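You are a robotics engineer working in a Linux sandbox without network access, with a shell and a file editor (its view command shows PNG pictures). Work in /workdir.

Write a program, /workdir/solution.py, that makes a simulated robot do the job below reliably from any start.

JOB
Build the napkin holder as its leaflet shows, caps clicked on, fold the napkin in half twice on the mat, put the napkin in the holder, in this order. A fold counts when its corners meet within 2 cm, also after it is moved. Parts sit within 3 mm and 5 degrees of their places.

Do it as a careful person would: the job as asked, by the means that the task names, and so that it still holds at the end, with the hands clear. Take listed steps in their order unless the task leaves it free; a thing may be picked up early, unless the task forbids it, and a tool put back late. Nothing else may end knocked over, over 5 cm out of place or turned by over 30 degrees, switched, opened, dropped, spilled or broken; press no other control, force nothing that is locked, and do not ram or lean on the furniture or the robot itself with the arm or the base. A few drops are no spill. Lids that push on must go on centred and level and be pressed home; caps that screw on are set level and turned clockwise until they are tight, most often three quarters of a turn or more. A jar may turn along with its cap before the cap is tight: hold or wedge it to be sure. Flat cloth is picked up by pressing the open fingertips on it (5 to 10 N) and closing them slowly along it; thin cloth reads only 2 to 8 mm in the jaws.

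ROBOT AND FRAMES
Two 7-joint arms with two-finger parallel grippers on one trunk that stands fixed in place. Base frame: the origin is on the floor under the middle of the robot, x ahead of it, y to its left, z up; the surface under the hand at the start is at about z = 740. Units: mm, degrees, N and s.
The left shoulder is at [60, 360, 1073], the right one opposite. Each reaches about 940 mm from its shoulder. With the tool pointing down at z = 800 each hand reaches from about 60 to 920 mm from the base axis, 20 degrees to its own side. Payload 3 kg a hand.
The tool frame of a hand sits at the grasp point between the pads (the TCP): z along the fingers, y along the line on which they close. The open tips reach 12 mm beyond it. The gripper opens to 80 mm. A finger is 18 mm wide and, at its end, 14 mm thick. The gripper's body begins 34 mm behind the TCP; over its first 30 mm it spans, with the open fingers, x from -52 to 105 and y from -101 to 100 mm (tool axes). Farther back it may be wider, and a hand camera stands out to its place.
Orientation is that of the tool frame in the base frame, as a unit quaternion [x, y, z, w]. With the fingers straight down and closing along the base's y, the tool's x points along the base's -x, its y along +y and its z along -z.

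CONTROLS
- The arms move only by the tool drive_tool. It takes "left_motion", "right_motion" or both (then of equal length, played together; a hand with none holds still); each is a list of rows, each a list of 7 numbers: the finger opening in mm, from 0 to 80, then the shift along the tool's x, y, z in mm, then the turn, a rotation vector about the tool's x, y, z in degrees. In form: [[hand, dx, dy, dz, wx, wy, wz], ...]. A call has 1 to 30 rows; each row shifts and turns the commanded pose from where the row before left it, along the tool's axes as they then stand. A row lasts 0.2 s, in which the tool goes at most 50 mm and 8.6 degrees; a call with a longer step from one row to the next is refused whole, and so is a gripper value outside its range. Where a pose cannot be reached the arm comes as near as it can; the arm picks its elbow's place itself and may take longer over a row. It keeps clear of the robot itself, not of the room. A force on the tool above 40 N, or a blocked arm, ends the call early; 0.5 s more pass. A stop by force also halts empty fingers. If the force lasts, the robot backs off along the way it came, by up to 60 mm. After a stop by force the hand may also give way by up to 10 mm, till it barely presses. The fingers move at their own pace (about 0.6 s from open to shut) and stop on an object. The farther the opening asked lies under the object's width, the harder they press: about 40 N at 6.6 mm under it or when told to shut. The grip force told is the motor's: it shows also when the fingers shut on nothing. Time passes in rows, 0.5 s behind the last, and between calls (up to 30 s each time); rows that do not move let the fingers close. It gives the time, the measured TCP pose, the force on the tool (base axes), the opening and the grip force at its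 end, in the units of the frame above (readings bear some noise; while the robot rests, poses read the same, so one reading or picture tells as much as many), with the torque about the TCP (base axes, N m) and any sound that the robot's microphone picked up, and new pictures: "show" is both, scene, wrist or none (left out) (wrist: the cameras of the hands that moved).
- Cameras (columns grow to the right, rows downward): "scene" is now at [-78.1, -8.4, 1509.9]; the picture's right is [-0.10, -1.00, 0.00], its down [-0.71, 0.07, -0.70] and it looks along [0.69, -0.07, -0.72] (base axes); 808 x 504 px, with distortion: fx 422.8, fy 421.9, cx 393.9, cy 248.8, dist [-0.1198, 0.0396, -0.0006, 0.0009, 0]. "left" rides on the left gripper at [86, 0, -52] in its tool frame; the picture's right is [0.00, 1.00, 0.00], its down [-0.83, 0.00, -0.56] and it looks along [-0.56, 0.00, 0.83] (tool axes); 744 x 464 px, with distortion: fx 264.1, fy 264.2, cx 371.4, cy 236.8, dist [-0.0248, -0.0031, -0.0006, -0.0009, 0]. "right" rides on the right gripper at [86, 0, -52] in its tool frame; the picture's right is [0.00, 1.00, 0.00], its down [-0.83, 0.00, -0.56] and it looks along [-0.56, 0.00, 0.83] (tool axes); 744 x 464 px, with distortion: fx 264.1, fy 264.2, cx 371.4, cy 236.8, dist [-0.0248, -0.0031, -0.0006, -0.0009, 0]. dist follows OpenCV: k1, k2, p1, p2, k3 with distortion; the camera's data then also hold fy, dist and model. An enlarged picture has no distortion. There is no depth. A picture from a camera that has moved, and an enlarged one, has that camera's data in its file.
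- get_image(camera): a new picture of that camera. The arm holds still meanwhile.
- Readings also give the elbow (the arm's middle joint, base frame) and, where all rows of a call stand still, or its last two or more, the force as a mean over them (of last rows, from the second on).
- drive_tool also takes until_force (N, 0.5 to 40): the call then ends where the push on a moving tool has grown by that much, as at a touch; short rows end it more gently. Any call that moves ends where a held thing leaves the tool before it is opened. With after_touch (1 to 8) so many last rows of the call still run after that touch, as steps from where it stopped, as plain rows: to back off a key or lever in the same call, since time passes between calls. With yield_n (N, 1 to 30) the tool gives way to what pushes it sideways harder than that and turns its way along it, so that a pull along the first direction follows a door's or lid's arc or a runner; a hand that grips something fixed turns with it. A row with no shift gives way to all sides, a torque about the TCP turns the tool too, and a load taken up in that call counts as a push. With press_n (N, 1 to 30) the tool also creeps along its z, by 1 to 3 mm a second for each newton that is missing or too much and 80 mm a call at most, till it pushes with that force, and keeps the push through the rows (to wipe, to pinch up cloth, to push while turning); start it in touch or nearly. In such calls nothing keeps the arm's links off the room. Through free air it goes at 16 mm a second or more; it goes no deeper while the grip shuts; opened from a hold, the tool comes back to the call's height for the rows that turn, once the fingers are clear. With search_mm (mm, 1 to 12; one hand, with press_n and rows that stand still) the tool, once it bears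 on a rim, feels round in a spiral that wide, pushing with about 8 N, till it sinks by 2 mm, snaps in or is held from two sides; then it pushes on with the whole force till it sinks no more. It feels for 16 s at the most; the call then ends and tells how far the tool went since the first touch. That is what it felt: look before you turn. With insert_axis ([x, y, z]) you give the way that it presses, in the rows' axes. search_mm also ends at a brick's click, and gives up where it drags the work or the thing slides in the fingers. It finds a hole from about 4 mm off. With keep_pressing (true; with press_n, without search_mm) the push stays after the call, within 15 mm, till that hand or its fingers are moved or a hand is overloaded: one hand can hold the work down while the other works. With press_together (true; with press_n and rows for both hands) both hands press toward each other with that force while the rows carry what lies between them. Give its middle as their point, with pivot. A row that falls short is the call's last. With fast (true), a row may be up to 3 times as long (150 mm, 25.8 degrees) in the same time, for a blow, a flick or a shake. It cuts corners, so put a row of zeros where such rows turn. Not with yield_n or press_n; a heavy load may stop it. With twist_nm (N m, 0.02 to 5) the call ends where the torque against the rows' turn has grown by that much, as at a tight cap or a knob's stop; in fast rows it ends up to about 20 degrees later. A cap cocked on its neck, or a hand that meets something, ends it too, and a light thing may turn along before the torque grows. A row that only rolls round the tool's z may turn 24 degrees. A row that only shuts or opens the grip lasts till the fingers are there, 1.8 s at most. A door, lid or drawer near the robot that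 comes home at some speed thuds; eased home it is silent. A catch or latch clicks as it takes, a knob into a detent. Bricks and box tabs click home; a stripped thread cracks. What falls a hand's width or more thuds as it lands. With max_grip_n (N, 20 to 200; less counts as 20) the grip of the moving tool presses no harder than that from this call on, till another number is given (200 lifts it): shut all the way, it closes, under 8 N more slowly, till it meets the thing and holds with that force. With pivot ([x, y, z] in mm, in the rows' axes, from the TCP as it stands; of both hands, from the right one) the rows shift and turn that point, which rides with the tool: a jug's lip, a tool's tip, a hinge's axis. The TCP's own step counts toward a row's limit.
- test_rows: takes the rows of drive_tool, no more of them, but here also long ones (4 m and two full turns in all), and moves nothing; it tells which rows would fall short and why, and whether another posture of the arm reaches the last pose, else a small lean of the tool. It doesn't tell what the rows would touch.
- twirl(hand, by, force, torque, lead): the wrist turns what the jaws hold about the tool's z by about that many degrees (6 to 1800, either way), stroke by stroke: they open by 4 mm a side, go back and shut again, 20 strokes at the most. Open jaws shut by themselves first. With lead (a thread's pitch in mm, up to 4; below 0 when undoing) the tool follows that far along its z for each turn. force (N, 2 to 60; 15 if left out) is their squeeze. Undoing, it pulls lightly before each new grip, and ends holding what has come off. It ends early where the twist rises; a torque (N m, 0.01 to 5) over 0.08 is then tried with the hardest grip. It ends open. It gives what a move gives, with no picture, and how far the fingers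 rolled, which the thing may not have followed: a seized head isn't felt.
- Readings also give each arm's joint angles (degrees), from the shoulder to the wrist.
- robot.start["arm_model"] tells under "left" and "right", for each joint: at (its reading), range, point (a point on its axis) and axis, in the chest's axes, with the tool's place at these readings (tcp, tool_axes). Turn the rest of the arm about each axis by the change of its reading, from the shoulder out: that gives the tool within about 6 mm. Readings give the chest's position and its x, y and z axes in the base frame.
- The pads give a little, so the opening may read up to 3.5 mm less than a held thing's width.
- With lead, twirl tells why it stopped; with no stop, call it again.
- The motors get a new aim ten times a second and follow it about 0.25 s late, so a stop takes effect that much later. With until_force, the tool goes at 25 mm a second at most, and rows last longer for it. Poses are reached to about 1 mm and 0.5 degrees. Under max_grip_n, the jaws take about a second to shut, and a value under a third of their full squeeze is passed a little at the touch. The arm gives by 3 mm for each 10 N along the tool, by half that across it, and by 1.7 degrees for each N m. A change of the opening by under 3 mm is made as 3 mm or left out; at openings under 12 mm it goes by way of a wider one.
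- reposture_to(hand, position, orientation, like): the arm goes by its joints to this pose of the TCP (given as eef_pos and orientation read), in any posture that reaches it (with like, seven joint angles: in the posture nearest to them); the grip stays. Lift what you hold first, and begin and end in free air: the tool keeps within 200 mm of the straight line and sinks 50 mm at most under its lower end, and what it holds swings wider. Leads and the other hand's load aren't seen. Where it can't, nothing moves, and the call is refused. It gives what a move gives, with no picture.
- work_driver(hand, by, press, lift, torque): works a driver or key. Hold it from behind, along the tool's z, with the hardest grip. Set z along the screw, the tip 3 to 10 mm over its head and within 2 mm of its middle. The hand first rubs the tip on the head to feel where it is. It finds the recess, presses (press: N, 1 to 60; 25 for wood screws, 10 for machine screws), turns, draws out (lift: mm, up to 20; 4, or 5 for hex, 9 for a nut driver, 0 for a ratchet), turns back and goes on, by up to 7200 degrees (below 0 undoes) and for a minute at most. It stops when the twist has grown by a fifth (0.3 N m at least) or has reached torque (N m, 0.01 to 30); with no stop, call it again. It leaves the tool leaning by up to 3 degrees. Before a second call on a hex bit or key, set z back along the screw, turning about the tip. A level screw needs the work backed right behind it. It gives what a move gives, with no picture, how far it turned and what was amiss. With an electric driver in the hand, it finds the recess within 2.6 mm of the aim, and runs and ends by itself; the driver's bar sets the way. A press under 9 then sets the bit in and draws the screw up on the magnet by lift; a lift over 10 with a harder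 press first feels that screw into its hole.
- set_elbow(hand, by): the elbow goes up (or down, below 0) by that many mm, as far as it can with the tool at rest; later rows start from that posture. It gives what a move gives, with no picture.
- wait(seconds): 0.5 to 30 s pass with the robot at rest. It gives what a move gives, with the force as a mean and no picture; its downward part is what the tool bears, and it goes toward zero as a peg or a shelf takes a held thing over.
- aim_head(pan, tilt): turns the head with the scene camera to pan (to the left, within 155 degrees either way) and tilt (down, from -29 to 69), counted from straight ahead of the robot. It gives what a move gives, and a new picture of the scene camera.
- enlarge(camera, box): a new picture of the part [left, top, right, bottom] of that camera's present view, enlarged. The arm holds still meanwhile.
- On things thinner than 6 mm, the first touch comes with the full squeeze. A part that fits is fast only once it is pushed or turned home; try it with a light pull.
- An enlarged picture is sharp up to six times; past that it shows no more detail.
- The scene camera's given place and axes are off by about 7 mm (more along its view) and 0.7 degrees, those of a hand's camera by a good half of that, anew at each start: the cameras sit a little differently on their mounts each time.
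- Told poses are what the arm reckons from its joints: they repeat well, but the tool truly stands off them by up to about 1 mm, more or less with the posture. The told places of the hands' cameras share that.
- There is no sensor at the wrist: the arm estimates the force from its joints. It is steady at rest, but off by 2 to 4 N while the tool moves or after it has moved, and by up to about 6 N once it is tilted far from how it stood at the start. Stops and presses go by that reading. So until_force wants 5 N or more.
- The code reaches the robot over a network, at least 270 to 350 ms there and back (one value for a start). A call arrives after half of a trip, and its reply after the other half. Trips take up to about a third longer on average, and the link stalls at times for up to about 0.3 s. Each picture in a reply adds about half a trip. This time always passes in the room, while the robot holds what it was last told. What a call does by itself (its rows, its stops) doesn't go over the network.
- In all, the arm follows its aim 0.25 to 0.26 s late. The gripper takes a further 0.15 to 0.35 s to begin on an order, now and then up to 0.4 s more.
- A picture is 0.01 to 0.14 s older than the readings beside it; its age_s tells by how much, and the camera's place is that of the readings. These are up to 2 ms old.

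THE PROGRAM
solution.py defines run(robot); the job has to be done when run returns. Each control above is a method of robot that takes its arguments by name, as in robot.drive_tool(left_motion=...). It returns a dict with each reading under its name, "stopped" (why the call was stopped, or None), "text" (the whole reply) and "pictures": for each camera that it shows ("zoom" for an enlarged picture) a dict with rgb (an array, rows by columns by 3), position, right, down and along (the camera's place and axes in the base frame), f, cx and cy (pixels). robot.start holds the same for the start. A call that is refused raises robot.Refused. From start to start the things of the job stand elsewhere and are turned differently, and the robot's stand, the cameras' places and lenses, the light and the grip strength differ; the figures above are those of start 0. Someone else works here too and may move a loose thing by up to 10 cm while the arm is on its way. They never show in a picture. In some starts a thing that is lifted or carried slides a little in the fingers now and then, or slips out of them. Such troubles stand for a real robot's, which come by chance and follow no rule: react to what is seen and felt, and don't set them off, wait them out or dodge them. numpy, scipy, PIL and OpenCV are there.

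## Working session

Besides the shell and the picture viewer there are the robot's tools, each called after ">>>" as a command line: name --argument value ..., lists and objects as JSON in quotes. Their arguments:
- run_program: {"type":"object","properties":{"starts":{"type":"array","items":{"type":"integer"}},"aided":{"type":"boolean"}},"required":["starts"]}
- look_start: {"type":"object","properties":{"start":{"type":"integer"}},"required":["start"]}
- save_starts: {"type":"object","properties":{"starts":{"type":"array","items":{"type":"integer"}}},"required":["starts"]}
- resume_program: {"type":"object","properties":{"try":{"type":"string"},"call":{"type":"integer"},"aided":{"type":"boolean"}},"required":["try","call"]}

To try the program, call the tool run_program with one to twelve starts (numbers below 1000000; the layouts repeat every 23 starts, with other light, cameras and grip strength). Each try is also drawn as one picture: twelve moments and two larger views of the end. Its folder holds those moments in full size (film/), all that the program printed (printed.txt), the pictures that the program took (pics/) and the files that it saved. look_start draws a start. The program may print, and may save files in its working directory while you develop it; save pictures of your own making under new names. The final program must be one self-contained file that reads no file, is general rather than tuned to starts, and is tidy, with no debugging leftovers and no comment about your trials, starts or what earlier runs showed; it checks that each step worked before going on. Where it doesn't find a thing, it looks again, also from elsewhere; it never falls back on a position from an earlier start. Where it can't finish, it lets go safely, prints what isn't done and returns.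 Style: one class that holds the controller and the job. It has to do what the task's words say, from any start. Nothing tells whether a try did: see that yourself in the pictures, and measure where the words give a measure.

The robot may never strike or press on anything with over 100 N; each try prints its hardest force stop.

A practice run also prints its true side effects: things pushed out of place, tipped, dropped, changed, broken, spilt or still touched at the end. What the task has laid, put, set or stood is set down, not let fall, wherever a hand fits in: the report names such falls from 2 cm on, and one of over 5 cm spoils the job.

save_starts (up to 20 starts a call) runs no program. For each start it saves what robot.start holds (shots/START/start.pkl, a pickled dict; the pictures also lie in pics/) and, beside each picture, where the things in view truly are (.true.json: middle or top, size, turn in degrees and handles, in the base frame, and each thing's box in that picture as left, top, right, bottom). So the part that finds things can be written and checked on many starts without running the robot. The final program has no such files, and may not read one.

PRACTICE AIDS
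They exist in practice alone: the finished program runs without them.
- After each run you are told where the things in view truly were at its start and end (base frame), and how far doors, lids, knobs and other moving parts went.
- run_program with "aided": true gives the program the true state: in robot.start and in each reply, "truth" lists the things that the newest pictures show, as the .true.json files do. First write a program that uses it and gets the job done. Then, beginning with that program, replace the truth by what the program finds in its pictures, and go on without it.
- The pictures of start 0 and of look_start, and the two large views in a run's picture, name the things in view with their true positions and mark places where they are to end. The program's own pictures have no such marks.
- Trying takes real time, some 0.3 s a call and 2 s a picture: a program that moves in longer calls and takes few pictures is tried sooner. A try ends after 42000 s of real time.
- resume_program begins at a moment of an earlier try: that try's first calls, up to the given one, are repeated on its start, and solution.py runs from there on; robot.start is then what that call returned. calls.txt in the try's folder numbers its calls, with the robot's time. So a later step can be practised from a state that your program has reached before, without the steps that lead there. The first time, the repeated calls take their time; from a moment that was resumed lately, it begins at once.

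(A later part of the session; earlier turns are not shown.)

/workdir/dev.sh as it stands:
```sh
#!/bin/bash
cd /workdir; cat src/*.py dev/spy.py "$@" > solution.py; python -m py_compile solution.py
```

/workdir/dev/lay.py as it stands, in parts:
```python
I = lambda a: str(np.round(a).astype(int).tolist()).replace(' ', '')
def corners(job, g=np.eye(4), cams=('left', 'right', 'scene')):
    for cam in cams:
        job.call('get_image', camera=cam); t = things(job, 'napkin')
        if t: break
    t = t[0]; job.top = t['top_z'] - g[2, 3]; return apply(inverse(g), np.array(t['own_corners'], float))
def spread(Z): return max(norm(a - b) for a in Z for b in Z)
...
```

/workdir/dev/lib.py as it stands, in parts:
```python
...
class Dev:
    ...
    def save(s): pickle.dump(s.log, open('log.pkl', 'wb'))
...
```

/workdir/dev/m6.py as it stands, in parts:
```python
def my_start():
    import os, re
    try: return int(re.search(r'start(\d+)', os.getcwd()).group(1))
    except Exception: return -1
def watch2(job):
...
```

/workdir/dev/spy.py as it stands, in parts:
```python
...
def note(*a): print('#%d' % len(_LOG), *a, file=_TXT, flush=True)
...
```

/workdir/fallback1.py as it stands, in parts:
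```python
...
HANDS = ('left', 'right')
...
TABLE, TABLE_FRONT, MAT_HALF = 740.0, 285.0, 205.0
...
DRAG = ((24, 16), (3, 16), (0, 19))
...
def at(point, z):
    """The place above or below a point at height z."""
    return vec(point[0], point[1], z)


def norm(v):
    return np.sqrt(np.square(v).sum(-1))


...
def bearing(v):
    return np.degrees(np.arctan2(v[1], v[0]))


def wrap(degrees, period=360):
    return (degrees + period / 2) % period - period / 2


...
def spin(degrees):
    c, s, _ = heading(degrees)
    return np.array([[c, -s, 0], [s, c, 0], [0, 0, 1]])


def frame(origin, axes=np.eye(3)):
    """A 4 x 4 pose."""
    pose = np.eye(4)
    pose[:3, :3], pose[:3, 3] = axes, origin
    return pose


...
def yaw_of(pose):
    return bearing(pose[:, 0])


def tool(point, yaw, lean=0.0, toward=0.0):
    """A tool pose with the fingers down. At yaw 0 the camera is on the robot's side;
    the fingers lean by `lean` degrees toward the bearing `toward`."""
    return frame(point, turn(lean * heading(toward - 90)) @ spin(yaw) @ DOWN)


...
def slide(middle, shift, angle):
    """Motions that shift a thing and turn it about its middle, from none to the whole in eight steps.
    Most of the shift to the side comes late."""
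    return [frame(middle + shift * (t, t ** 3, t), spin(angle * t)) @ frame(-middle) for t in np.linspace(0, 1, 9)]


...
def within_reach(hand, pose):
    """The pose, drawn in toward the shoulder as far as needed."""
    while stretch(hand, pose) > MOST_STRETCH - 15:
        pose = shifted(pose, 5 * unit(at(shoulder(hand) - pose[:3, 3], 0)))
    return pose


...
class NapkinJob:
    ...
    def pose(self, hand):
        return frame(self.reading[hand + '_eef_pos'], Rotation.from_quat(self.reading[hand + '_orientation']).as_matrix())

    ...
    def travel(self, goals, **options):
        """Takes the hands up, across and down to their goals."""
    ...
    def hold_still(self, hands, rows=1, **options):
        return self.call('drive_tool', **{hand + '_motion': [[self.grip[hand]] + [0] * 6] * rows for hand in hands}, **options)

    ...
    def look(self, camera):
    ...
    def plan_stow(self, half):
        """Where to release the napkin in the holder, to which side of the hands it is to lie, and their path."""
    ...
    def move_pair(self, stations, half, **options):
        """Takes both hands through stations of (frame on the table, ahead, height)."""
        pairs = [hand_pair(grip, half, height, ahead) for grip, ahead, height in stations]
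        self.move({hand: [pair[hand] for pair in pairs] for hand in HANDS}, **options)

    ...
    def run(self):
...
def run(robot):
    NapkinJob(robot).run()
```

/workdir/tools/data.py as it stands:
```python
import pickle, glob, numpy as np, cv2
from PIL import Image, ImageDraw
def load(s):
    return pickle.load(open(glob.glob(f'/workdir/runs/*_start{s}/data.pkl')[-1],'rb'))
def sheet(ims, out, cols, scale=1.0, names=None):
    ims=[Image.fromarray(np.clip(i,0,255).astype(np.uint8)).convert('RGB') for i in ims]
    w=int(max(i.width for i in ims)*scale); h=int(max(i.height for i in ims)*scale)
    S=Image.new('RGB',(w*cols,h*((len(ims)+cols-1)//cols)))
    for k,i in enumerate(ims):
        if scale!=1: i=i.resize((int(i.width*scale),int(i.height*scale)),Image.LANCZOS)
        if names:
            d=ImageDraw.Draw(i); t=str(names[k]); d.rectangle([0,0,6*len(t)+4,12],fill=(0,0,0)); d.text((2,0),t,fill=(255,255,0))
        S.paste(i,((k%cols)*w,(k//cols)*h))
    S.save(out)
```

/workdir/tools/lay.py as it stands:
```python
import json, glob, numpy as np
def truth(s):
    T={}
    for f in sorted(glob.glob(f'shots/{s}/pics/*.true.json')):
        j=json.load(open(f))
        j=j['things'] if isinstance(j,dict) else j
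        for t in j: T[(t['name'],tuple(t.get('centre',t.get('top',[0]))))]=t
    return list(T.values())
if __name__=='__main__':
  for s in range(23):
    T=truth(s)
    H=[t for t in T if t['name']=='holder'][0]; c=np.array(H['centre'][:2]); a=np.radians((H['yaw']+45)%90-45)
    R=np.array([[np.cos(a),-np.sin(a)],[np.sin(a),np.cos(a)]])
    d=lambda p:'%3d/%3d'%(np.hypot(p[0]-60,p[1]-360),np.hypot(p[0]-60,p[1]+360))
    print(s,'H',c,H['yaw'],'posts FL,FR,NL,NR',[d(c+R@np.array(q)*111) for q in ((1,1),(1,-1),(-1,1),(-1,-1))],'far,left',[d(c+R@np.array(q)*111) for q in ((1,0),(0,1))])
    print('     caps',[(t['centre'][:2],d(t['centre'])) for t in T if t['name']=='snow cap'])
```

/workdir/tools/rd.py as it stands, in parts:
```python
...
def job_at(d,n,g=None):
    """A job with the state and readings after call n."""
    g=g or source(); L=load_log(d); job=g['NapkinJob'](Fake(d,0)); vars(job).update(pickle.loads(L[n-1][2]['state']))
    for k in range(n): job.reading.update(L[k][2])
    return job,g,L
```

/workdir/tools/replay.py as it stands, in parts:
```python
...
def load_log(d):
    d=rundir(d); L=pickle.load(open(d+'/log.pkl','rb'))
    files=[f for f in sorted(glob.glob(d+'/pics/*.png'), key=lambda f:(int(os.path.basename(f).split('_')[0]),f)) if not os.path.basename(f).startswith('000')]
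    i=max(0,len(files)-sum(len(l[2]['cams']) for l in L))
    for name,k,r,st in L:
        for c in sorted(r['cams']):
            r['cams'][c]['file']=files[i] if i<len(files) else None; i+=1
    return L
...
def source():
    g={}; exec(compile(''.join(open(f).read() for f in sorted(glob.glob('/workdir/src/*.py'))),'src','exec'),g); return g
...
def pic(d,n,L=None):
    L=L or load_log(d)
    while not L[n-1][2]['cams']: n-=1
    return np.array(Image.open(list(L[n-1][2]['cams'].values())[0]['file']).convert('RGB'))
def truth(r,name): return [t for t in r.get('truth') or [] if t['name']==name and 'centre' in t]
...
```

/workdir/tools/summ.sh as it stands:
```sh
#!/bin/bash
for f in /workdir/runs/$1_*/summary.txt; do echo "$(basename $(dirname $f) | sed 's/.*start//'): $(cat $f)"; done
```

View /workdir/runs/199_start200/film.png

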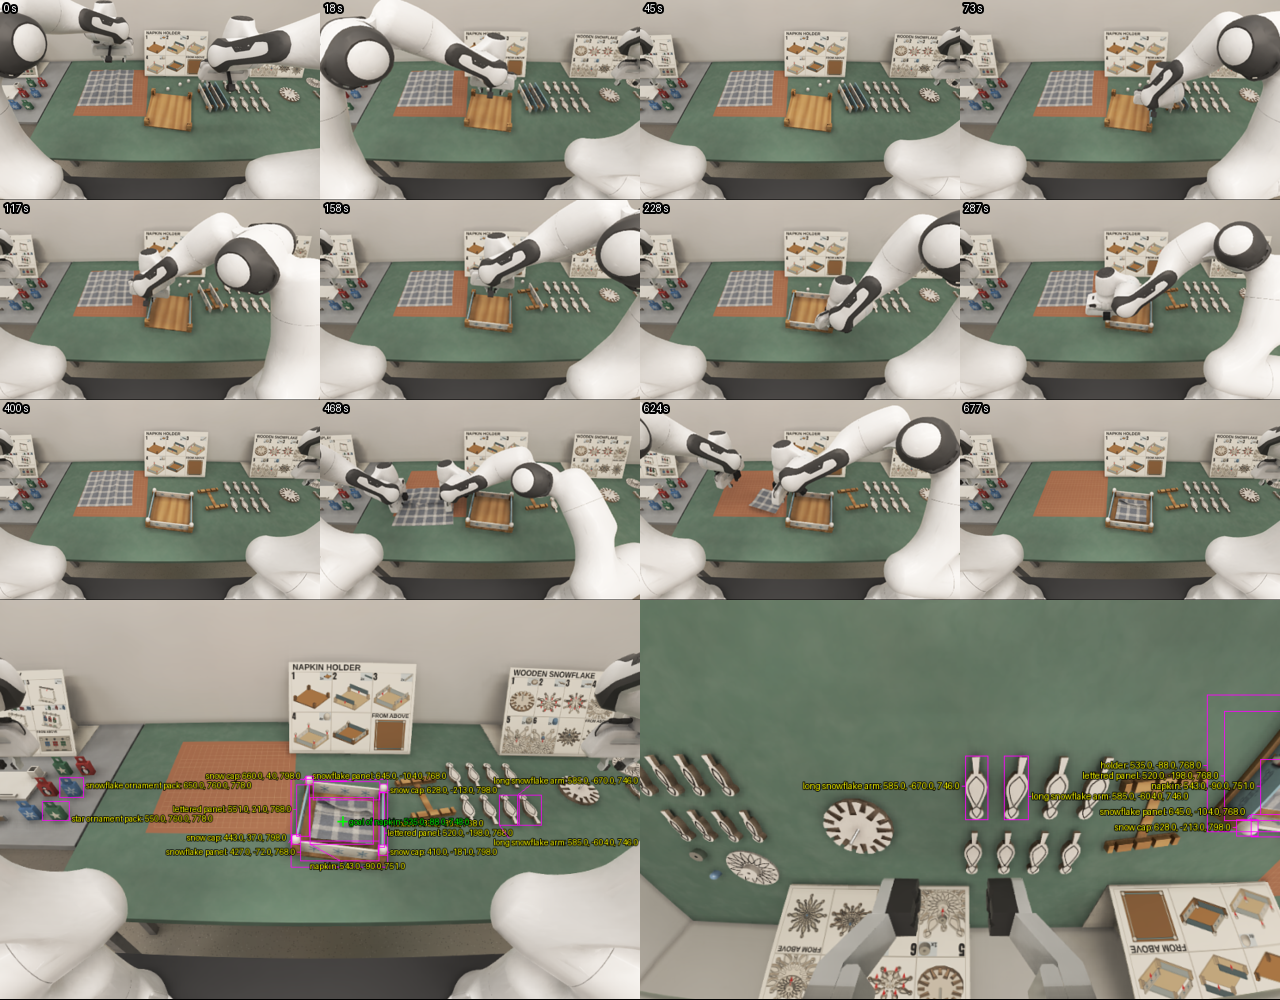

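```bash
cd /workdir && ls runs/199_start200/pics | tail -24; tail -42 runs/199_start200/calls.txt | cut -c1-170; cat tools/rd.py | head -70
```

```text
283_left.json
283_left.png
287_left.json
287_left.png
288_right.json
288_right.png
290_left.json
290_left.png
291_right.json
291_right.png
297_left.json
297_left.png
317_right.json
317_right.png
321_left.json
321_left.png
325_left.json
325_left.png
326_right.json
326_right.png
328_left.json
328_left.png
329_right.json
329_right.png
260 564.2 s drive_tool
261 565.5 s drive_tool
262 566.7 s drive_tool
263 569.9 s drive_tool
264 571.3 s drive_tool
265 575.1 s drive_tool
266 580.7 s drive_tool
267 582.2 s drive_tool
268 588.5 s drive_tool
269 591.0 s drive_tool
270 592.6 s drive_tool
271 595.2 s drive_tool
272 599.2 s drive_tool
273 602.6 s reposture_to
274 605.9 s drive_tool
275 606.3 s get_image
276 611.0 s drive_tool
277 613.2 s reposture_to
278 617.2 s drive_tool
279 617.6 s get_image
280 623.6 s drive_tool
281 625.0 s drive_tool
282 625.3 s get_image
283 625.9 s get_image
284 627.7 s drive_tool
285 628.1 s get_image
286 628.6 s get_image
287 630.4 s drive_tool
288 631.7 s drive_tool
289 636.8 s drive_tool
290 638.2 s drive_tool
291 643.0 s drive_tool
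292 649.9 s drive_tool
293 651.3 s drive_tool
294 657.2 s drive_tool
295 659.5 s drive_tool
296 661.1 s drive_tool
297 663.4 s drive_tool
298 664.8 s drive_tool
299 669.9 s drive_tool
300 673.4 s reposture_to
301 676.9 s reposture_to
from replay import *
def readings(L):
    R=[];cur={}
    for l in L: cur=dict(cur,**l[2]); R.append(cur)
    return R
def job_at(d,n,g=None):
    """A job with the state and readings after call n."""
    g=g or source(); L=load_log(d); job=g['NapkinJob'](Fake(d,0)); vars(job).update(pickle.loads(L[n-1][2]['state']))
    for k in range(n): job.reading.update(L[k][2])
    return job,g,L
```

```bash
cd /workdir && cat tools/replay.py | head -60; python - <<'E'
from PIL import Image
d='runs/199_start200/pics/'
ims=[Image.open(d+n+'.png') for n in ('321_left','325_left','326_right','329_right')]
W,H=ims[0].size
S=Image.new('RGB',(2*W,2*H))
for k,i in enumerate(ims): S.paste(i,((k%2)*W,(k//2)*H))
S.save('v/a.png')
E
```

```text
"""Replays a logged run through the present src; stops at call `upto`. Use: job, g = replay(dir, upto)"""
import sys, glob, pickle, os, numpy as np, cv2
sys.path.insert(0,'/workdir/tools')
from data import sheet
from PIL import Image
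def rundir(s):
    s=str(s); return s if '/' in s else sorted(glob.glob(f'/workdir/runs/*_start{s}'))[-1]
def load_log(d):
    d=rundir(d); L=pickle.load(open(d+'/log.pkl','rb'))
    files=[f for f in sorted(glob.glob(d+'/pics/*.png'), key=lambda f:(int(os.path.basename(f).split('_')[0]),f)) if not os.path.basename(f).startswith('000')]
    i=max(0,len(files)-sum(len(l[2]['cams']) for l in L))
    for name,k,r,st in L:
        for c in sorted(r['cams']):
            r['cams'][c]['file']=files[i] if i<len(files) else None; i+=1
    return L
class Done(BaseException): pass
class Fake:
    class Refused(Exception): pass
    def __init__(s,d,upto):
        s.L=load_log(d); s.i=0; s.upto=upto or len(s.L); s.start=pickle.load(open(rundir(d)+'/start.pkl','rb'))
    def __getattr__(s,name):
        def f(**k):
            if s.i>=s.upto: s.next=(name,k); raise Done()
            n,kk,r,st=s.L[s.i]
            if n!=name: print('diverged at',s.i+1,n,name); raise Done()
            s.i+=1; r=dict(r); r['pictures']={c:dict(p,rgb=np.array(Image.open(p['file']).convert('RGB'))) for c,p in r['cams'].items()}
            return r
        return f
def source():
    g={}; exec(compile(''.join(open(f).read() for f in sorted(glob.glob('/workdir/src/*.py'))),'src','exec'),g); return g
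def replay(d,upto=None,g=None):
    g=g or source(); job=g['NapkinJob'](Fake(d,upto)); look=job.look; job.seen=[]
    def keep(c): v=look(c); job.seen=job.seen[-3:]+[v]; return v
    job.look=keep
    try: job.run()
    except Done: pass
    return job,g
def pic(d,n,L=None):
    L=L or load_log(d)
    while not L[n-1][2]['cams']: n-=1
    return np.array(Image.open(list(L[n-1][2]['cams'].values())[0]['file']).convert('RGB'))
def truth(r,name): return [t for t in r.get('truth') or [] if t['name']==name and 'centre' in t]
def show(d,ns,cols=2,scale=1.0,crop=None):
    L=load_log(d); ims=[pic(d,n,L) for n in ns]
    if crop: ims=[i[crop[1]:crop[3],crop[0]:crop[2]] for i in ims]
    sheet(ims,'/workdir/v/a.png',cols,scale,list(ns))
def view_at(job,g,L,n):
    """The view of logged call n, with the job's present calibration."""
    class R:
        def get_image(s,camera): return {'pictures':{camera:dict(L[n-1][2]['cams'][camera],rgb=pic(None,n,L))}}
    for k in range(n): job.reading.update(L[k][2])
    keep=job.robot; job.robot=R(); v=g['NapkinJob'].look(job,L[n-1][1]['camera']); job.robot=keep; return v
def draw(g,v,outline,pose,scale=2,img=None,col=(255,0,0)):
    if img is None:
        img=v['rgb'].copy(); img[v['covered']>0.5]=img[v['covered']>0.5]*0.7+np.array([0,0,70]); img=cv2.resize(img,None,fx=scale,fy=scale,interpolation=cv2.INTER_CUBIC)
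    pts,pix,_,_,_=g['edge_profiles'](v,outline,g['inverse'](v['camera'])@pose,2)
    for u in pix: cv2.circle(img,tuple(np.round(((u+0.5)*scale-0.5)*16).astype(int)),14,col,-1,cv2.LINE_AA,4)
    return img
np.set_printoptions(precision=2,suppress=True,linewidth=220)
```

View /workdir/v/a.png

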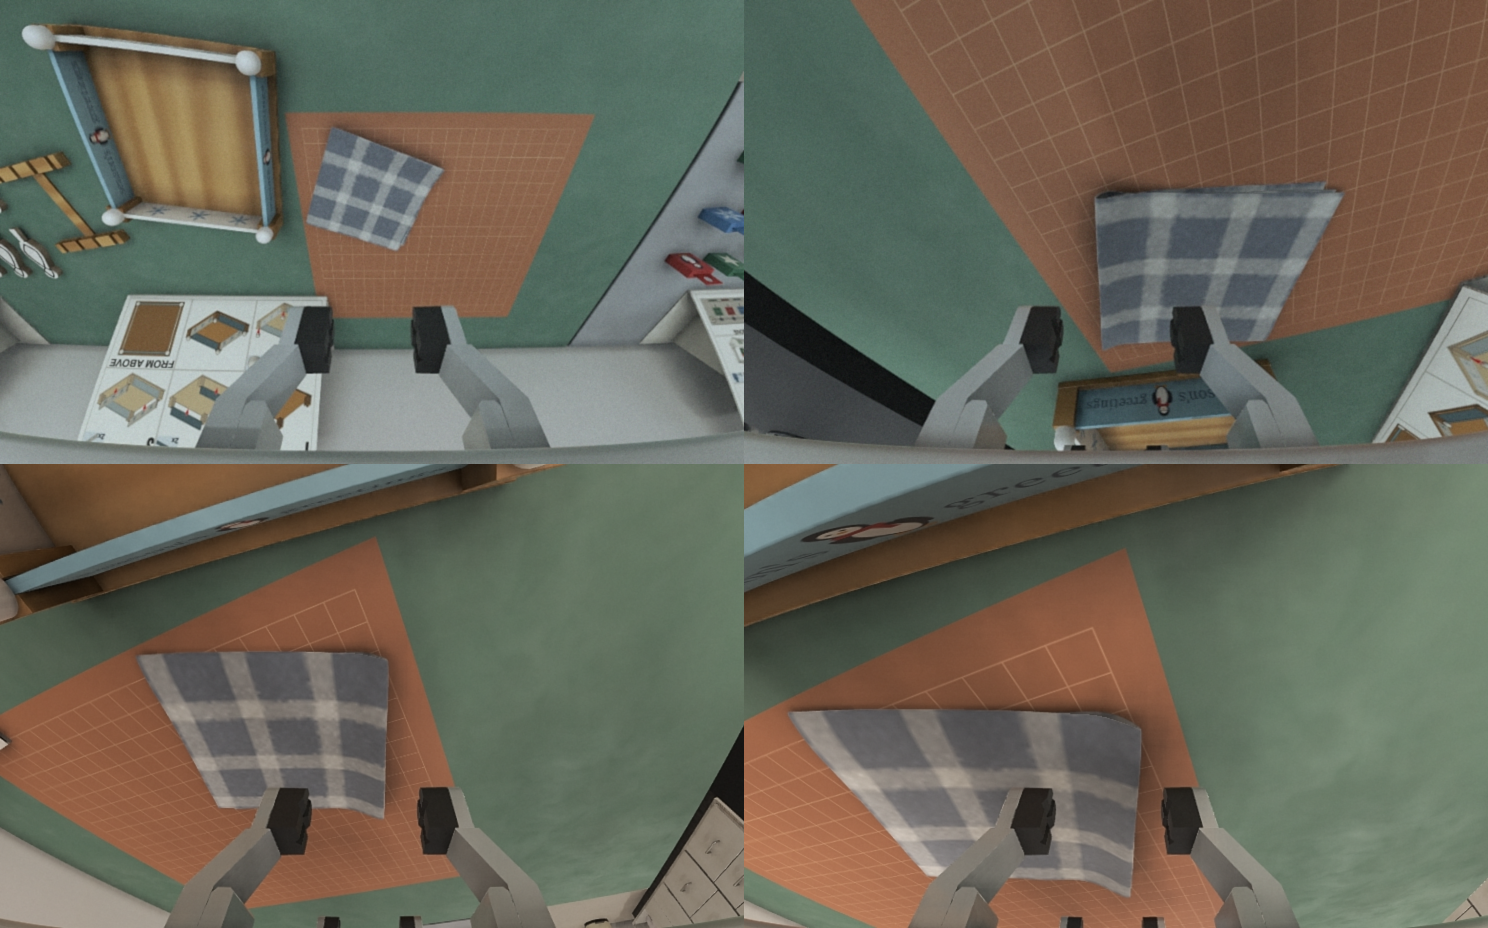

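```bash
cd /workdir && ls runs/199_start200/film runs/199_start200; python - <<'E'
from PIL import Image
import glob
f=sorted(glob.glob('runs/199_start200/film/*'))
print([(x.split('/')[-1],Image.open(x).size) for x in f][-4:])
E
```

```text
runs/199_start200:
calls.txt
film
film.png
pics
printed.txt
solution.py

runs/199_start200/film:
00_0s.png
01_18s.png
02_45s.png
03_73s.png
04_117s.png
05_158s.png
06_228s.png
07_287s.png
08_400s.png
09_468s.png
10_624s.png
11_677s.png
[('08_400s.png', (640, 400)), ('09_468s.png', (640, 400)), ('10_624s.png', (640, 400)), ('11_677s.png', (640, 400))]
```

```bash
cd /workdir && python - <<'E'
from PIL import Image
i=Image.open('runs/199_start200/film/11_677s.png').crop((270,165,420,290)).resize((900,750),Image.BICUBIC); i.save('v/a.png')
E
cat dev/lay.py; cat dev/z4.py; cat dev/r5.py
```

```text
I = lambda a: str(np.round(a).astype(int).tolist()).replace(' ', '')
def corners(job, g=np.eye(4), cams=('left', 'right', 'scene')):
    for cam in cams:
        job.call('get_image', camera=cam); t = things(job, 'napkin')
        if t: break
    t = t[0]; job.top = t['top_z'] - g[2, 3]; return apply(inverse(g), np.array(t['own_corners'], float))
def spread(Z): return max(norm(a - b) for a in Z for b in Z)
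START = ((255, 178), (238, 161))
PATHS = dict(A=MAT_PATH,
  B=START + ((180, 145), (140, 110), (95, 70), (55, 35), (35, 20)) + DRAG,
  C=START + ((200, 140), (160, 100), (120, 60), (90, 32), (70, 18), (60, 16), (24, 16), (3, 16), (0, 19)),
  D=START + ((180, 145), (140, 110), (95, 70), (55, 35), (35, 23), (24, 20), (0, 20)),
  E=START + ((200, 140), (160, 100), (120, 60), (90, 34), (70, 24), (24, 20), (0, 19)))
def trial(job, release, way, half, name, out, zoom=False):
    st = [(release, way * a, z) for a, z in PATHS[name]]
    job.move_pair(st[:1], half, step=18); job.hold_still(HANDS, 3); Z = corners(job, release); out.append('\n  %s H%s' % (name, I(178 - Z[:, 2])))
    job.move_pair([s for s in st[1:] if abs(s[1]) > 25], half, step=12, tolerance=8); Z = corners(job, release); out.append('x' + I(Z[:, 0] * way))
    job.move_pair([s for s in st[1:] if abs(s[1]) <= 25], half, step=6, tolerance=8); Z = corners(job, release)
    out.append('e%d x%s ' % (spread(Z), I(Z[:, 0] * way)) + ' '.join('w%.1f F%d z%.0f' % (job.width(h), job.reading[h + '_contact_force'][2], job.pose(h)[2, 3]) for h in HANDS))
    if zoom: job.call('enlarge', camera='right', box=[272, 190, 472, 340])
PATHS = dict(mid=HOLDER_PATH,
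 fence=((215,190),(185,160),(165,125),(145,90),(125,60),(105,36),(85,22),(65,16)) + DRAG,
 high=((215,190),(185,160),(165,125),(145,90),(125,64),(90,50),(55,42),(34,22)) + DRAG)
I = lambda a: str(np.round(a).astype(int).tolist()).replace(' ', '')
def corners(job, g=np.eye(4), cams=('left', 'right', 'scene')):
    for cam in cams:
        job.call('get_image', camera=cam); t = things(job, 'napkin')
        if t: break
    t = t[0]; job.top = t['top_z'] - g[2, 3]; return apply(inverse(g), np.array(t['own_corners'], float))
def spread(Z): return max(norm(a - b) for a in Z for b in Z)
def room(job, stations, half):
    for less in (30, 20, 10, 0):
        pairs = [hand_pair(g, half - less, z, a) for g, a, z in stations]
        r = job.robot._r.test_rows(**{h + '_motion': motion_rows([way_point(h, p) for p in [job.pose(h)] + [q[h] for q in pairs]], [4] * 30) for h in HANDS})
        note('TEST', less, {k: v for k, v in r.items() if k != 'pictures'})
        if 'other arm' not in r['text']: return less
    return -1
def stow_test(job, out):
    import os
    job.measure_holder('right'); job.see_napkin(); hover = job.hover_over_napkin
    def hover2(poses, opening):
        l, r = (poses[h][:3, 3] for h in HANDS); grip, half = frame(at((l + r) / 2, TABLE), spin(bearing(l - r) - 90)), norm((l - r)[:2]) / 2
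        release, way, path = job.plan_stow(half); res = {}
        st = [(grip, 0, 100), (grip, 0, 18), (grip, 0, 255), (release, way * 215, 255), (release, way * 215, 190), (release, way * 100, 100), (release, 0, 19)]
        spread_ = unit(l - r) * max(0, 150 - half); job.grip = dict.fromkeys(HANDS, 42.0)
        job.travel({h: within_reach(h, raised(shifted(p, SIDE[h] * spread_), TRAVEL)) for h, p in poses.items()})
        for sw in ((0, 0), (0, 50), (50, 50), (50, 0)):
            for h, s in zip(HANDS, sw): NapkinJob.swing_elbow(job, h, s)
            res[sw] = room(job, st, half)
        out.append('way%d room%s' % (way, I(list(res.values())))); best = dict(zip(HANDS, max(res, key=lambda s: res[s] + sum(s) / 100)))
        job.swing_elbow = lambda h, s: NapkinJob.swing_elbow(job, h, best[h] if s == 50 else s)
        return hover(poses, opening)
    job.hover_over_napkin = hover2
    grip, half = job.take_crease(); job.hover_over_napkin = hover; mp = job.move_pair; names = list(PATHS); first = int(os.getcwd().split('start')[-1])
    def mp2(st, half, **k):
        mp(st, half, **k)
        if st[-1][2] == 190: Z = corners(job, st[-1][0]); out.append('H%d~%d y%d' % (190 - Z[:, 2].mean(), np.ptp(Z[:, 2]), np.ptp(Z[:, 1])))
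        if st[-1][2] == 19: job.look('left'); job.look('right')
    job.move_pair = mp2
    for k in range(6):
        name = names[(first + k) % 3]; globals()['HOLDER_PATH'] = PATHS[name]; out.append('\n   %s@%d' % (name, len(_LOG)))
        release, way, path = job.plan_stow(half); job.lay_cloth(grip, half, release, way, path); job.rise(HANDS, 870)
        Z = corners(job, release); job.look('right'); out.append('z%d e%d t%d x%s' % (path[-2][1], spread(Z), job.top, I(Z[:, 0] * way)))
        if k == 5: break
        grip = release @ frame((-3 * way, 0, 0)); job.grip = dict.fromkeys(HANDS, 36.0); job.move_pair([(grip, 0, 60)], half); job.clamp(grip, half)
def main(job):
    import os
    out = [os.getcwd().split('start')[-1]]
    def ti(self, *a): Exception.__init__(self, *a); note('   TROUBLE', *a); out.append('!%s#%d' % (a[0].replace('the ', '')[:26], len(_LOG)))
    Trouble.__init__ = ti
    try:
        job.survey(); job.build()
        for k in (1, 2):
            job.persist(job.fold, lambda: job.folds == k, 3); Z = corners(job); D = sorted(norm(a - b) for a, b in itertools.combinations(Z, 2)); out.append('f%d:e%d@%d' % (k, D[1] if k == 1 else D[-1], len(_LOG)))
        stow_test(job, out)
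    except Trouble: pass
    finally: result(*out)
def main(job):
    v, _ = variant(); restore(job, v['run'], v['call']); L = _pickle.load(open('/workdir/runs/%s/log.pkl' % v['run'], 'rb')); job.grip = dict.fromkeys(HANDS, 30.0)
    def pair(n):
        l, r = (vec(*L[n - 1][2][h + '_eef_pos']) for h in HANDS); return frame(at((l + r) / 2, TABLE), spin(bearing(l - r) - 90)), norm((l - r)[:2]) / 2
    grip, half = pair(v['call'] + 2); out = []; hand = max(HANDS, key=lambda hand: SIDE[hand] * grip[:3, 1] @ job.open_side)
    W = lambda: '%.1f,%d' % (job.width(hand), job.reading[hand + '_finger_force'])
    def zoom(): job.call('enlarge', camera=hand, box=[252, 230, 492, 380])
    l, r = (apply(grip, (0, SIDE[h] * half, 0)) + (h == hand) * v['dx'] * job.pose(h)[:3, 1] for h in HANDS); grip = frame((l + r) / 2, spin(bearing(l - r) - 90))
    try:
        job.move_pair([(grip, 0, 23)], half, step=8); zoom(); job.clamp(grip, half); out.append(W()); zoom()
        job.move_pair([(grip, 0, 40)], half, step=15); out.append(W()); job.move_pair([(grip, 0, 205)], half, step=15); job.hold_still(HANDS, 3); zoom(); out.append(I(205 - corners(job, grip)[:, 2]))
    finally: print(*out)
```

View /workdir/v/a.png

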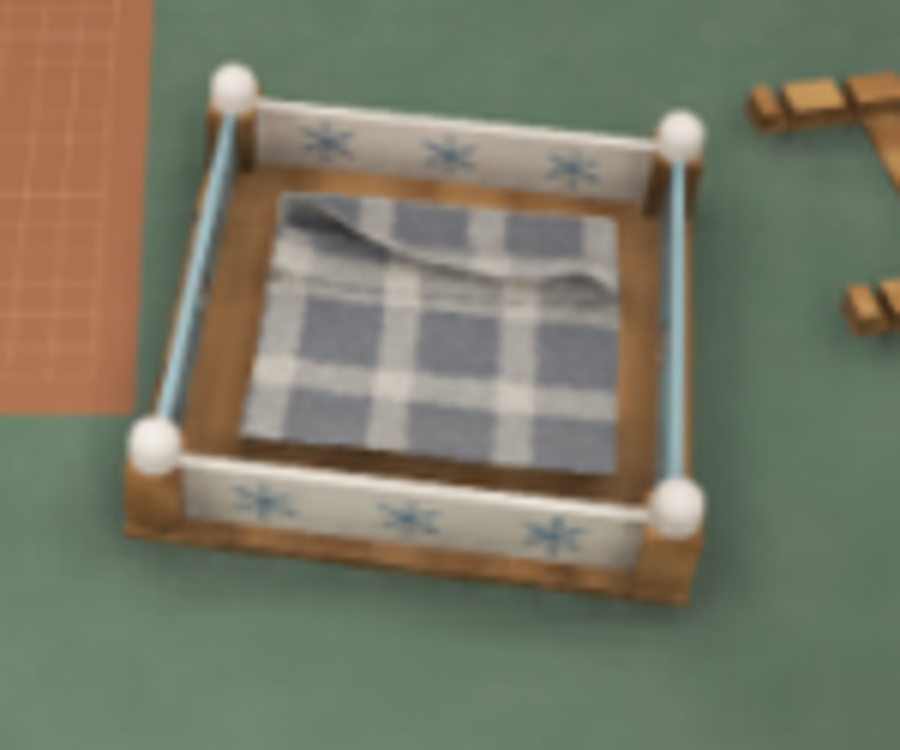

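```bash
cd /workdir && grep -n "high@\|mid@\|fence@" dev/results.txt | awk '{print $2,$3,$4,$5,$6,$7,$8,$9}' | sed 's/@[0-9]*//' | sort | awk '{k=$1; for(i=2;i<=NF;i++) if($i ~ /^e[0-9]/) a[k]=a[k]" "$i"/"$(i+1)} END{for(k in a) print k, a[k]}'; for r in 192 193 194 195 196 197; do ls -d runs/${r}_* | tr '\n' ' '; done; tools/summ.sh 192 | sed 's/.*BUILT//' | cut -c1-420
```

```text
runs/192_start104 runs/192_start115 runs/192_start116 runs/192_start117 runs/192_start118 runs/192_start120 runs/192_start123 runs/192_start130 runs/192_start133 runs/192_start134 runs/192_start135 runs/192_start137 runs/193_start137 runs/194_start137 runs/195_start137 runs/196_start137 runs/197_start137 : basename: extra operand ‘/workdir/runs/192_start116’
Try 'basename --help' for more information.
cat: '/workdir/runs/192_*/summary.txt': No such file or directory
```

```bash
cd /workdir && ls -la dev/*.txt; ls runs/192_start104; grep -l "fence" runs/*/solution.py | head -3; tail -n 100 dev/results.txt | cut -c1-260 | tail -30; ls dev
```

```text
-rw-r--r-- 1 agent agent    0 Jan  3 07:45 dev/queue.txt
-rw-r--r-- 1 agent agent 3071 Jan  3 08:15 dev/results.txt
calls.txt
film
film.png
log.pkl
pics
printed.txt
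solution.py
spy.txt
start.pkl
runs/192_start104/solution.py
runs/192_start115/solution.py
runs/192_start116/solution.py
139 
   drop 655,54,758/0 !#113 
   drop 582,-53,758/0 !#153 
   drop 770,2,750/95 !#195 !no cap can be br#199 !no cap can be br#203 !no cap can be br#207 !no cap can be br#211 !no cap can be br#215 !no cap can be br#219 !no cap can be br#223 !no cap can be br#227 !no cap can be br#231 !no cap can be br#235 !no cap can b
141 
   drop 552,-31,758/0 !#111 
   drop 674,101,758/143 !#152 
   drop 673,102,758/143 !#187 !no cap can be br#213 !no cap can be br#217 !no cap can be br#221 !no cap can be br#225 !no cap can be br#229 !no cap can be br#233 !no cap can be br#237 !no cap can be br#241 !no cap can be br#245 !no cap can be br#249 !no cap ca
140 !a move was stopp#27 !no panel can be #54 
   drop 612,-246,758/0 !#133 
   drop 598,-199,758/0 !#175 
   drop 598,-199,758/0 778,-322,750/101 !#226 !cap isn't turned#238 
   stood@239 598,-199,758/0 451,-184,749/126 !cap isn't where #260 !cap isn't where #273 !cap isn't turned#328 !hands can't get #329 !cap isn't turned#347 !hands can't get #348 !cap isn't turned#366 !hands can't get #367 !cap isn't turned#385 !hands can't get 
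138 !white panel isn'#63 
   drop 590,-218,757/126 !#120 
   drop 590,-218,757/126 506,-324,758/0 !#162 !cap isn't turned#172 !cap isn't turned#175 !cap isn't turned#178 !cap isn't turned#181 !cap isn't turned#184 !cap isn't where #187 !cap isn't where #196 !no cap can be br#238 !cap isn't where #250 !no cap can be b
142 
   drop 825,-22,750/95 !#112 !cap isn't where #146 !a move was stopp#164 !cap isn't turned#176 !cap isn't turned#179 !cap isn't turned#182 
   stood@183 369,-99,751/90 825,-22,750/95 !cap isn't where #208 !cap isn't turned#258 
   stood@259 331,-71,750/0 825,-22,750/95 
   drop 375,-48,750/152 825,-22,750/95 !#302 !cap isn't turned#320 !hands can't get #321 !cap isn't turned#339 !hands can't get #340 !cap isn't turned#358 !hands can't get #359 !cap isn't where #377 !cap isn't where #403 !cap isn't where #448 !a step failed ag
143 
   drop 694,-21,758/0 !#116 
   drop 598,-147,758/0 !#156 !cap doesn't clic#205 !cap doesn't clic#223 !cap doesn't clic#241 !cap doesn't clic#259 !cap doesn't clic#277 !cap doesn't clic#295 !cap doesn't clic#313 !cap doesn't clic#331 !cap doesn't clic#349 !cap doesn't clic#367 !cap doesn'
c1.py
cloth.py
e1.py
e10.py
e11.py
e12.py
e13.py
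e2.py
e3.py
e4.py
e5.py
e6.py
e7.py
e8.py
e9.py
h1.py
lay.py
lib.py
m1.py
m2.py
m3.py
m4.py
m5.py
m6.py
nap.py
q.py
queue.txt
r1.py
r2.py
r3.py
r4.py
r5.py
results.txt
spy.py
x1.py
x10.py
x11.py
x12.py
x13.py
x14.py
x15.py
x16.py
x17.py
x18.py
x19.py
x2.py
x20.py
x21.py
x22.py
x23.py
x24.py
x25.py
x26.py
x27.py
x28.py
x29.py
x3.py
x30.py
x4.py
x5.py
x6.py
x7.py
x8.py
x9.py
xl.py
xm.py
y1.py
y2.py
y3.py
z1.py
z2.py
z3.py
z4.py
```

```bash
cd /workdir/tools && cat > st1.py <<'E'
from rd import *
import itertools
names=['mid','fence','high']
out={n:[] for n in names}
for d in sorted(glob.glob('/workdir/runs/192_*')):
    L=load_log(d); first=int(d.split('start')[-1]); k=0
    for n,l in enumerate(L):
        if l[0]=='get_image' and l[3][-1]=='look' and l[3][-2]=='stow_test':
            t=[truth(L[m][2],'napkin') for m in range(n-3,n+1)]; t=[x for x in t if x][-1][0]
            C=np.array(t['own_corners'],float); e=max(np.linalg.norm(a-b) for a in C for b in C)
            out[names[(first+k)%3]].append('%d#%d:e%d/t%d'%(first,n+1,e,t['top_z']-748)); k+=1
for n in names: print(n,*out[n])
E
python st1.py
```

```text
mid 115#384:e6/t14 115#432:e5/t13 117#297:e18/t26 117#345:e10/t15 123#311:e11/t19 134#336:e4/t13 134#386:e132/t54 137#340:e155/t37
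fence 115#351:e21/t18 115#400:e4/t13 117#313:e5/t14 117#361:e5/t13 134#353:e22/t20
high 115#368:e5/t14 115#416:e5/t13 117#329:e4/t13 134#320:e8/t16 134#369:e134/t49 137#324:e151/t29
```

```bash
cd /workdir && cat > dev/s1.py <<'E'
def main(job):
    job.holder = frame((535, -88, TABLE), spin(-8)); job.seated = {0, 1, 2, 3}; job.capped = {0, 1, 2, 3}; job.folds = 2
    job.grip = dict.fromkeys(HANDS, 2.0); l, r = (job.pose(h)[:3, 3] for h in HANDS)
    grip, half = frame(at((l + r) / 2, TABLE), spin(bearing(l - r) - 90)), norm((l - r)[:2]) / 2
    release, way, path = job.plan_stow(half); print(l, r, way, path[-2])
    job.move_pair([(grip, 0, 110), (grip, 0, 255)], half, step=15, tolerance=6); Z = corners(job, grip); print('hang', I(Z[:, 0]), I(255 - Z[:, 2]))
    start = release @ frame((way * path[0][0], 0, 0))
    motions = slide(grip[:3, 3], at(start[:3, 3] - grip[:3, 3], 0), wrap(yaw_of(start) - yaw_of(grip)))
    job.move_pair([(m @ grip, 0, 255) for m in motions[1:]], half, step=18)
    for a, z in path:
        job.move_pair([(release, way * a, z)], half, step=12 if a > 25 else 6); Z = corners(job, release, ('right', 'left', 'scene')); job.look('left')
        print(a, z, 'x', I(Z[:, 0]), 'z', I(Z[:, 2]))
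    st = [(release, way * a, z) for a, z in path]
    for k in range(3):
        job.move_pair([(release, 30, 110), (release, 80, 255), (release, 215, 255), st[0]], half, step=15); job.hold_still(HANDS, 3)
        job.move_pair([s for s in st[1:] if abs(s[1]) > 25], half, step=12); job.move_pair([s for s in st[1:] if abs(s[1]) <= 25], half, step=6)
        Z = corners(job, release); print('again x', I(Z[:, 0]), 'z', I(Z[:, 2]))
E
./dev.sh dev/lay.py dev/s1.py
```

```text
(no output)
```

>>> resume_program --try "runs/199_start200" --call 290 --aided true

```text
start 200: the program ran to its end; ended at 733 s after 54 calls; force stops 0; side effects: plaid napkin is still touched; picture: runs/200_start200/film.png
truly, at the start (base frame, mm): holder middle [540.0, -82.0, 768.0], turned 171.0 degrees; snowflake panel middle [627.0, -296.0, 764.0], turned 10.0 degrees; lettered panel middle [633.0, -332.0, 764.0], turned 10.0 degrees; snowflake panel middle [639.0, -367.0, 764.0], turned 10.0 degrees; lettered panel middle [646.0, -403.0, 764.0], turned 10.0 degrees; snow cap middle [714.0, -80.0, 750.0], turned -77.0 degrees; snow cap middle [758.0, -163.0, 750.0], turned 77.0 degrees; snow cap middle [793.0, -223.0, 750.0], turned 113.0 degrees; snow cap middle [794.0, -320.0, 750.0], turned -55.0 degrees; napkin middle [746.0, 308.0, 741.0], its own corners [[571.0, 468.0, 741.0], [585.0, 135.0, 741.0], [921.0, 155.0, 741.0], [907.0, 473.0, 741.0]], 97% lying open; mat top [710.0, 260.0, 740.0], turned 90.0 degrees; holder top [540.0, -82.0, 748.0], turned -9.0 degrees; panel rest middle [636.0, -349.0, 748.0], turned -80.0 degrees; long snowflake arm middle [585.0, -472.0, 746.0], turned -3.0 degrees; long snowflake arm middle [585.0, -538.0, 746.0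], turned 1.0 degrees; long snowflake arm middle [735.0, -472.0, 746.0], turned 3.0 degrees
truly, at the end (base frame, mm): holder middle [535.0, -88.0, 768.0], turned 172.0 degrees; snowflake panel middle [426.0, -72.0, 768.0], turned 82.0 degrees; lettered panel middle [520.0, -198.0, 768.0], turned -8.0 degrees; snowflake panel middle [645.0, -104.0, 768.0], turned 82.0 degrees; lettered panel middle [551.0, 21.0, 768.0], turned -8.0 degrees; snow cap middle [443.0, 37.0, 798.0], turned -27.0 degrees; snow cap middle [410.0, -181.0, 798.0], turned 141.0 degrees; napkin middle [548.0, -90.0, 751.0], its own corners [[639.0, -22.0, 752.0], [636.0, -20.0, 749.0], [635.0, -20.0, 750.0], [634.0, -24.0, 751.0]], 24% lying open; holder top [535.0, -88.0, 748.0], turned -8.0 degrees; long snowflake arm middle [585.0, -472.0, 746.0], turned -3.0 degrees; long snowflake arm middle [585.0, -538.0, 746.0], turned 1.0 degrees; long snowflake arm middle [735.0, -472.0, 746.0], turned 3.0 degrees
[576.3 258.1 775.4] [529.  127.3 775.4] 1 (3, 16)
hang [1,-7,-4,-3] [167,169,170,166]
215 190 x [223,216,219,219] z [24,21,21,24]
185 160 x [193,189,190,192] z [-5,-7,-7,-4]
165 125 x [225,215,220,219] z [-5,-7,-7,-6]
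145 90 x [232,221,226,224] z [-4,-7,-7,-6]
125 64 x [232,222,226,225] z [-5,-7,-7,-6]
90 50 x [211,209,209,209] z [-7,-7,-6,-4]
55 42 x [167,168,167,167] z [41,28,31,33]
34 22 x [168,168,168,167] z [36,23,26,28]
24 16 x [168,168,168,167] z [26,14,16,18]
3 16 x [157,154,154,152] z [4,1,2,3]
0 19 x [153,149,150,148] z [4,1,2,3]
again x [154,150,150,148] z [4,1,2,3]
again x [153,151,150,148] z [4,1,2,3]
again x [154,151,150,149] z [4,1,2,3]
calls 54 time 732
```

```bash
cd /workdir/tools && cat > st2.py <<'E'
from rd import *
g=source(); ims=[]
for s,n in ((115,351),(134,353),(117,297),(123,311)):
    d='/workdir/runs/192_start%d'%s; job,g,L=job_at(d,n,g)
    t=[truth(L[m][2],'napkin') for m in range(n-4,n)]; t=[x for x in t if x][-1][0]
    sq=g['frame'](g['at'](job.holder[:3,3],748),g['spin'](g['wrap'](g['yaw_of'](job.holder),90)))
    print(s,n,np.round(g['apply'](g['inverse'](sq),np.array(t['own_corners'],float))).astype(int).tolist())
    ims.append(pic(d,n,L)[60:400,122:622])
sheet(ims,'/workdir/v/a.png',2,1.0,[1,2,3,4])
E
python st2.py
```

```text
115 351 [[92, -88, 3], [79, -93, 2], [74, -96, 1], [88, -80, 3]]
134 353 [[81, 89, 2], [99, 75, 1], [97, 75, 2], [95, 75, 3]]
117 297 [[95, 79, 3], [77, 83, 1], [90, 77, 1], [88, 79, 2]]
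123 311 [[67, 99, 2], [56, 101, 1], [61, 97, 1], [58, 100, 2]]
```

View /workdir/v/a.png

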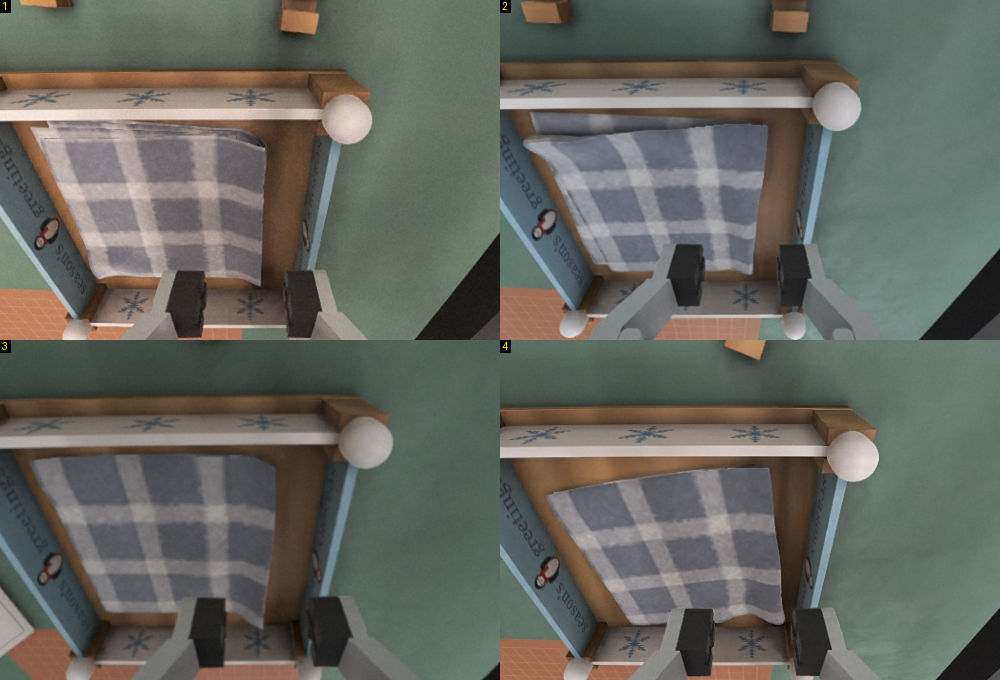

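```bash
cd /workdir && cat > dev/s2.py <<'E'
OVER = ((215, 190), (185, 160), (165, 125), (145, 90))
HP = dict(
 H=OVER + ((125, 64), (90, 50), (55, 42), (34, 22)) + DRAG,
 F=OVER + ((125, 60), (105, 36), (85, 22), (65, 16)) + DRAG,
 M=((210, 190), (175, 165), (140, 120), (115, 75), (100, 40), (80, 26), (50, 22)) + DRAG,
 T=((205, 182), (150, 172), (110, 140), (75, 90), (55, 45), (34, 22)) + DRAG,
 S=((158, 180), (152, 162), (110, 146), (78, 120), (45, 84), (18, 46), (2, 22), (-14, 16), (-17, 19)))
def trials(job, names, rounds):
    lay = job.lay_cloth
    def lay2(grip, half, release, way, path):
        if job.folds < 2: return lay(grip, half, release, way, path)
        low = path[-2][1]; job.move_pair([(grip, 0, 110), (grip, 0, 255)], half, step=15, tolerance=6); start = release @ frame((way * 215, 0, 0))
        motions = slide(grip[:3, 3], at(start[:3, 3] - grip[:3, 3], 0), wrap(yaw_of(start) - yaw_of(grip)))
        job.move_pair([(m @ grip, 0, 255) for m in motions[1:]], half, step=18); Z = corners(job, release); job.dev.append('\n   way%d z%d hang%s' % (way, low, I(255 - Z[:, 2])))
        order = [names[(k + my_start()) % len(names)] for k in range(len(names) * rounds)]
        for k, name in enumerate(order):
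            st = [(release, way * a, max(z, low)) for a, z in HP[name]]
            job.move_pair([(release, way * 30, 110), (release, way * 80, 235), (release, st[0][1], 235)] * (k > 0) + st[:1], half, step=18); job.hold_still(HANDS, 3)
            job.move_pair(st[1:-3], half, step=12); job.move_pair(st[-3:], half, step=6)
            job.look('left'); Z = corners(job, release, ('right', 'left', 'scene')); job.dev.append('%s%d/%d' % (name, spread(Z), job.top)); note('LAY', name, spread(Z), job.top, I(Z))
        return lay(release, half, release, way, path)
    job.lay_cloth = lay2
def main(job):
    watch2(job); b = job.build
    def build(): b(); job.dev.append('BUILT@%d' % len(_LOG))
    job.build = build; trials(job, list(HP), 3)
    try: job.run()
    finally:
        try:
            for dx, dy in ((-60, 0), (-60, -100), (40, 0)):
                job.travel({'right': within_reach('right', tool(at(job.holder[:3, 3], 930) + (dx, dy, 0), 0))}); job.look('right')
        finally: open('summary.txt', 'w').write(' '.join(x for x in job.dev if x).replace(', ', ','))
E
./dev.sh dev/m6.py dev/lay.py dev/s2.py
```

```text
(no output)
```

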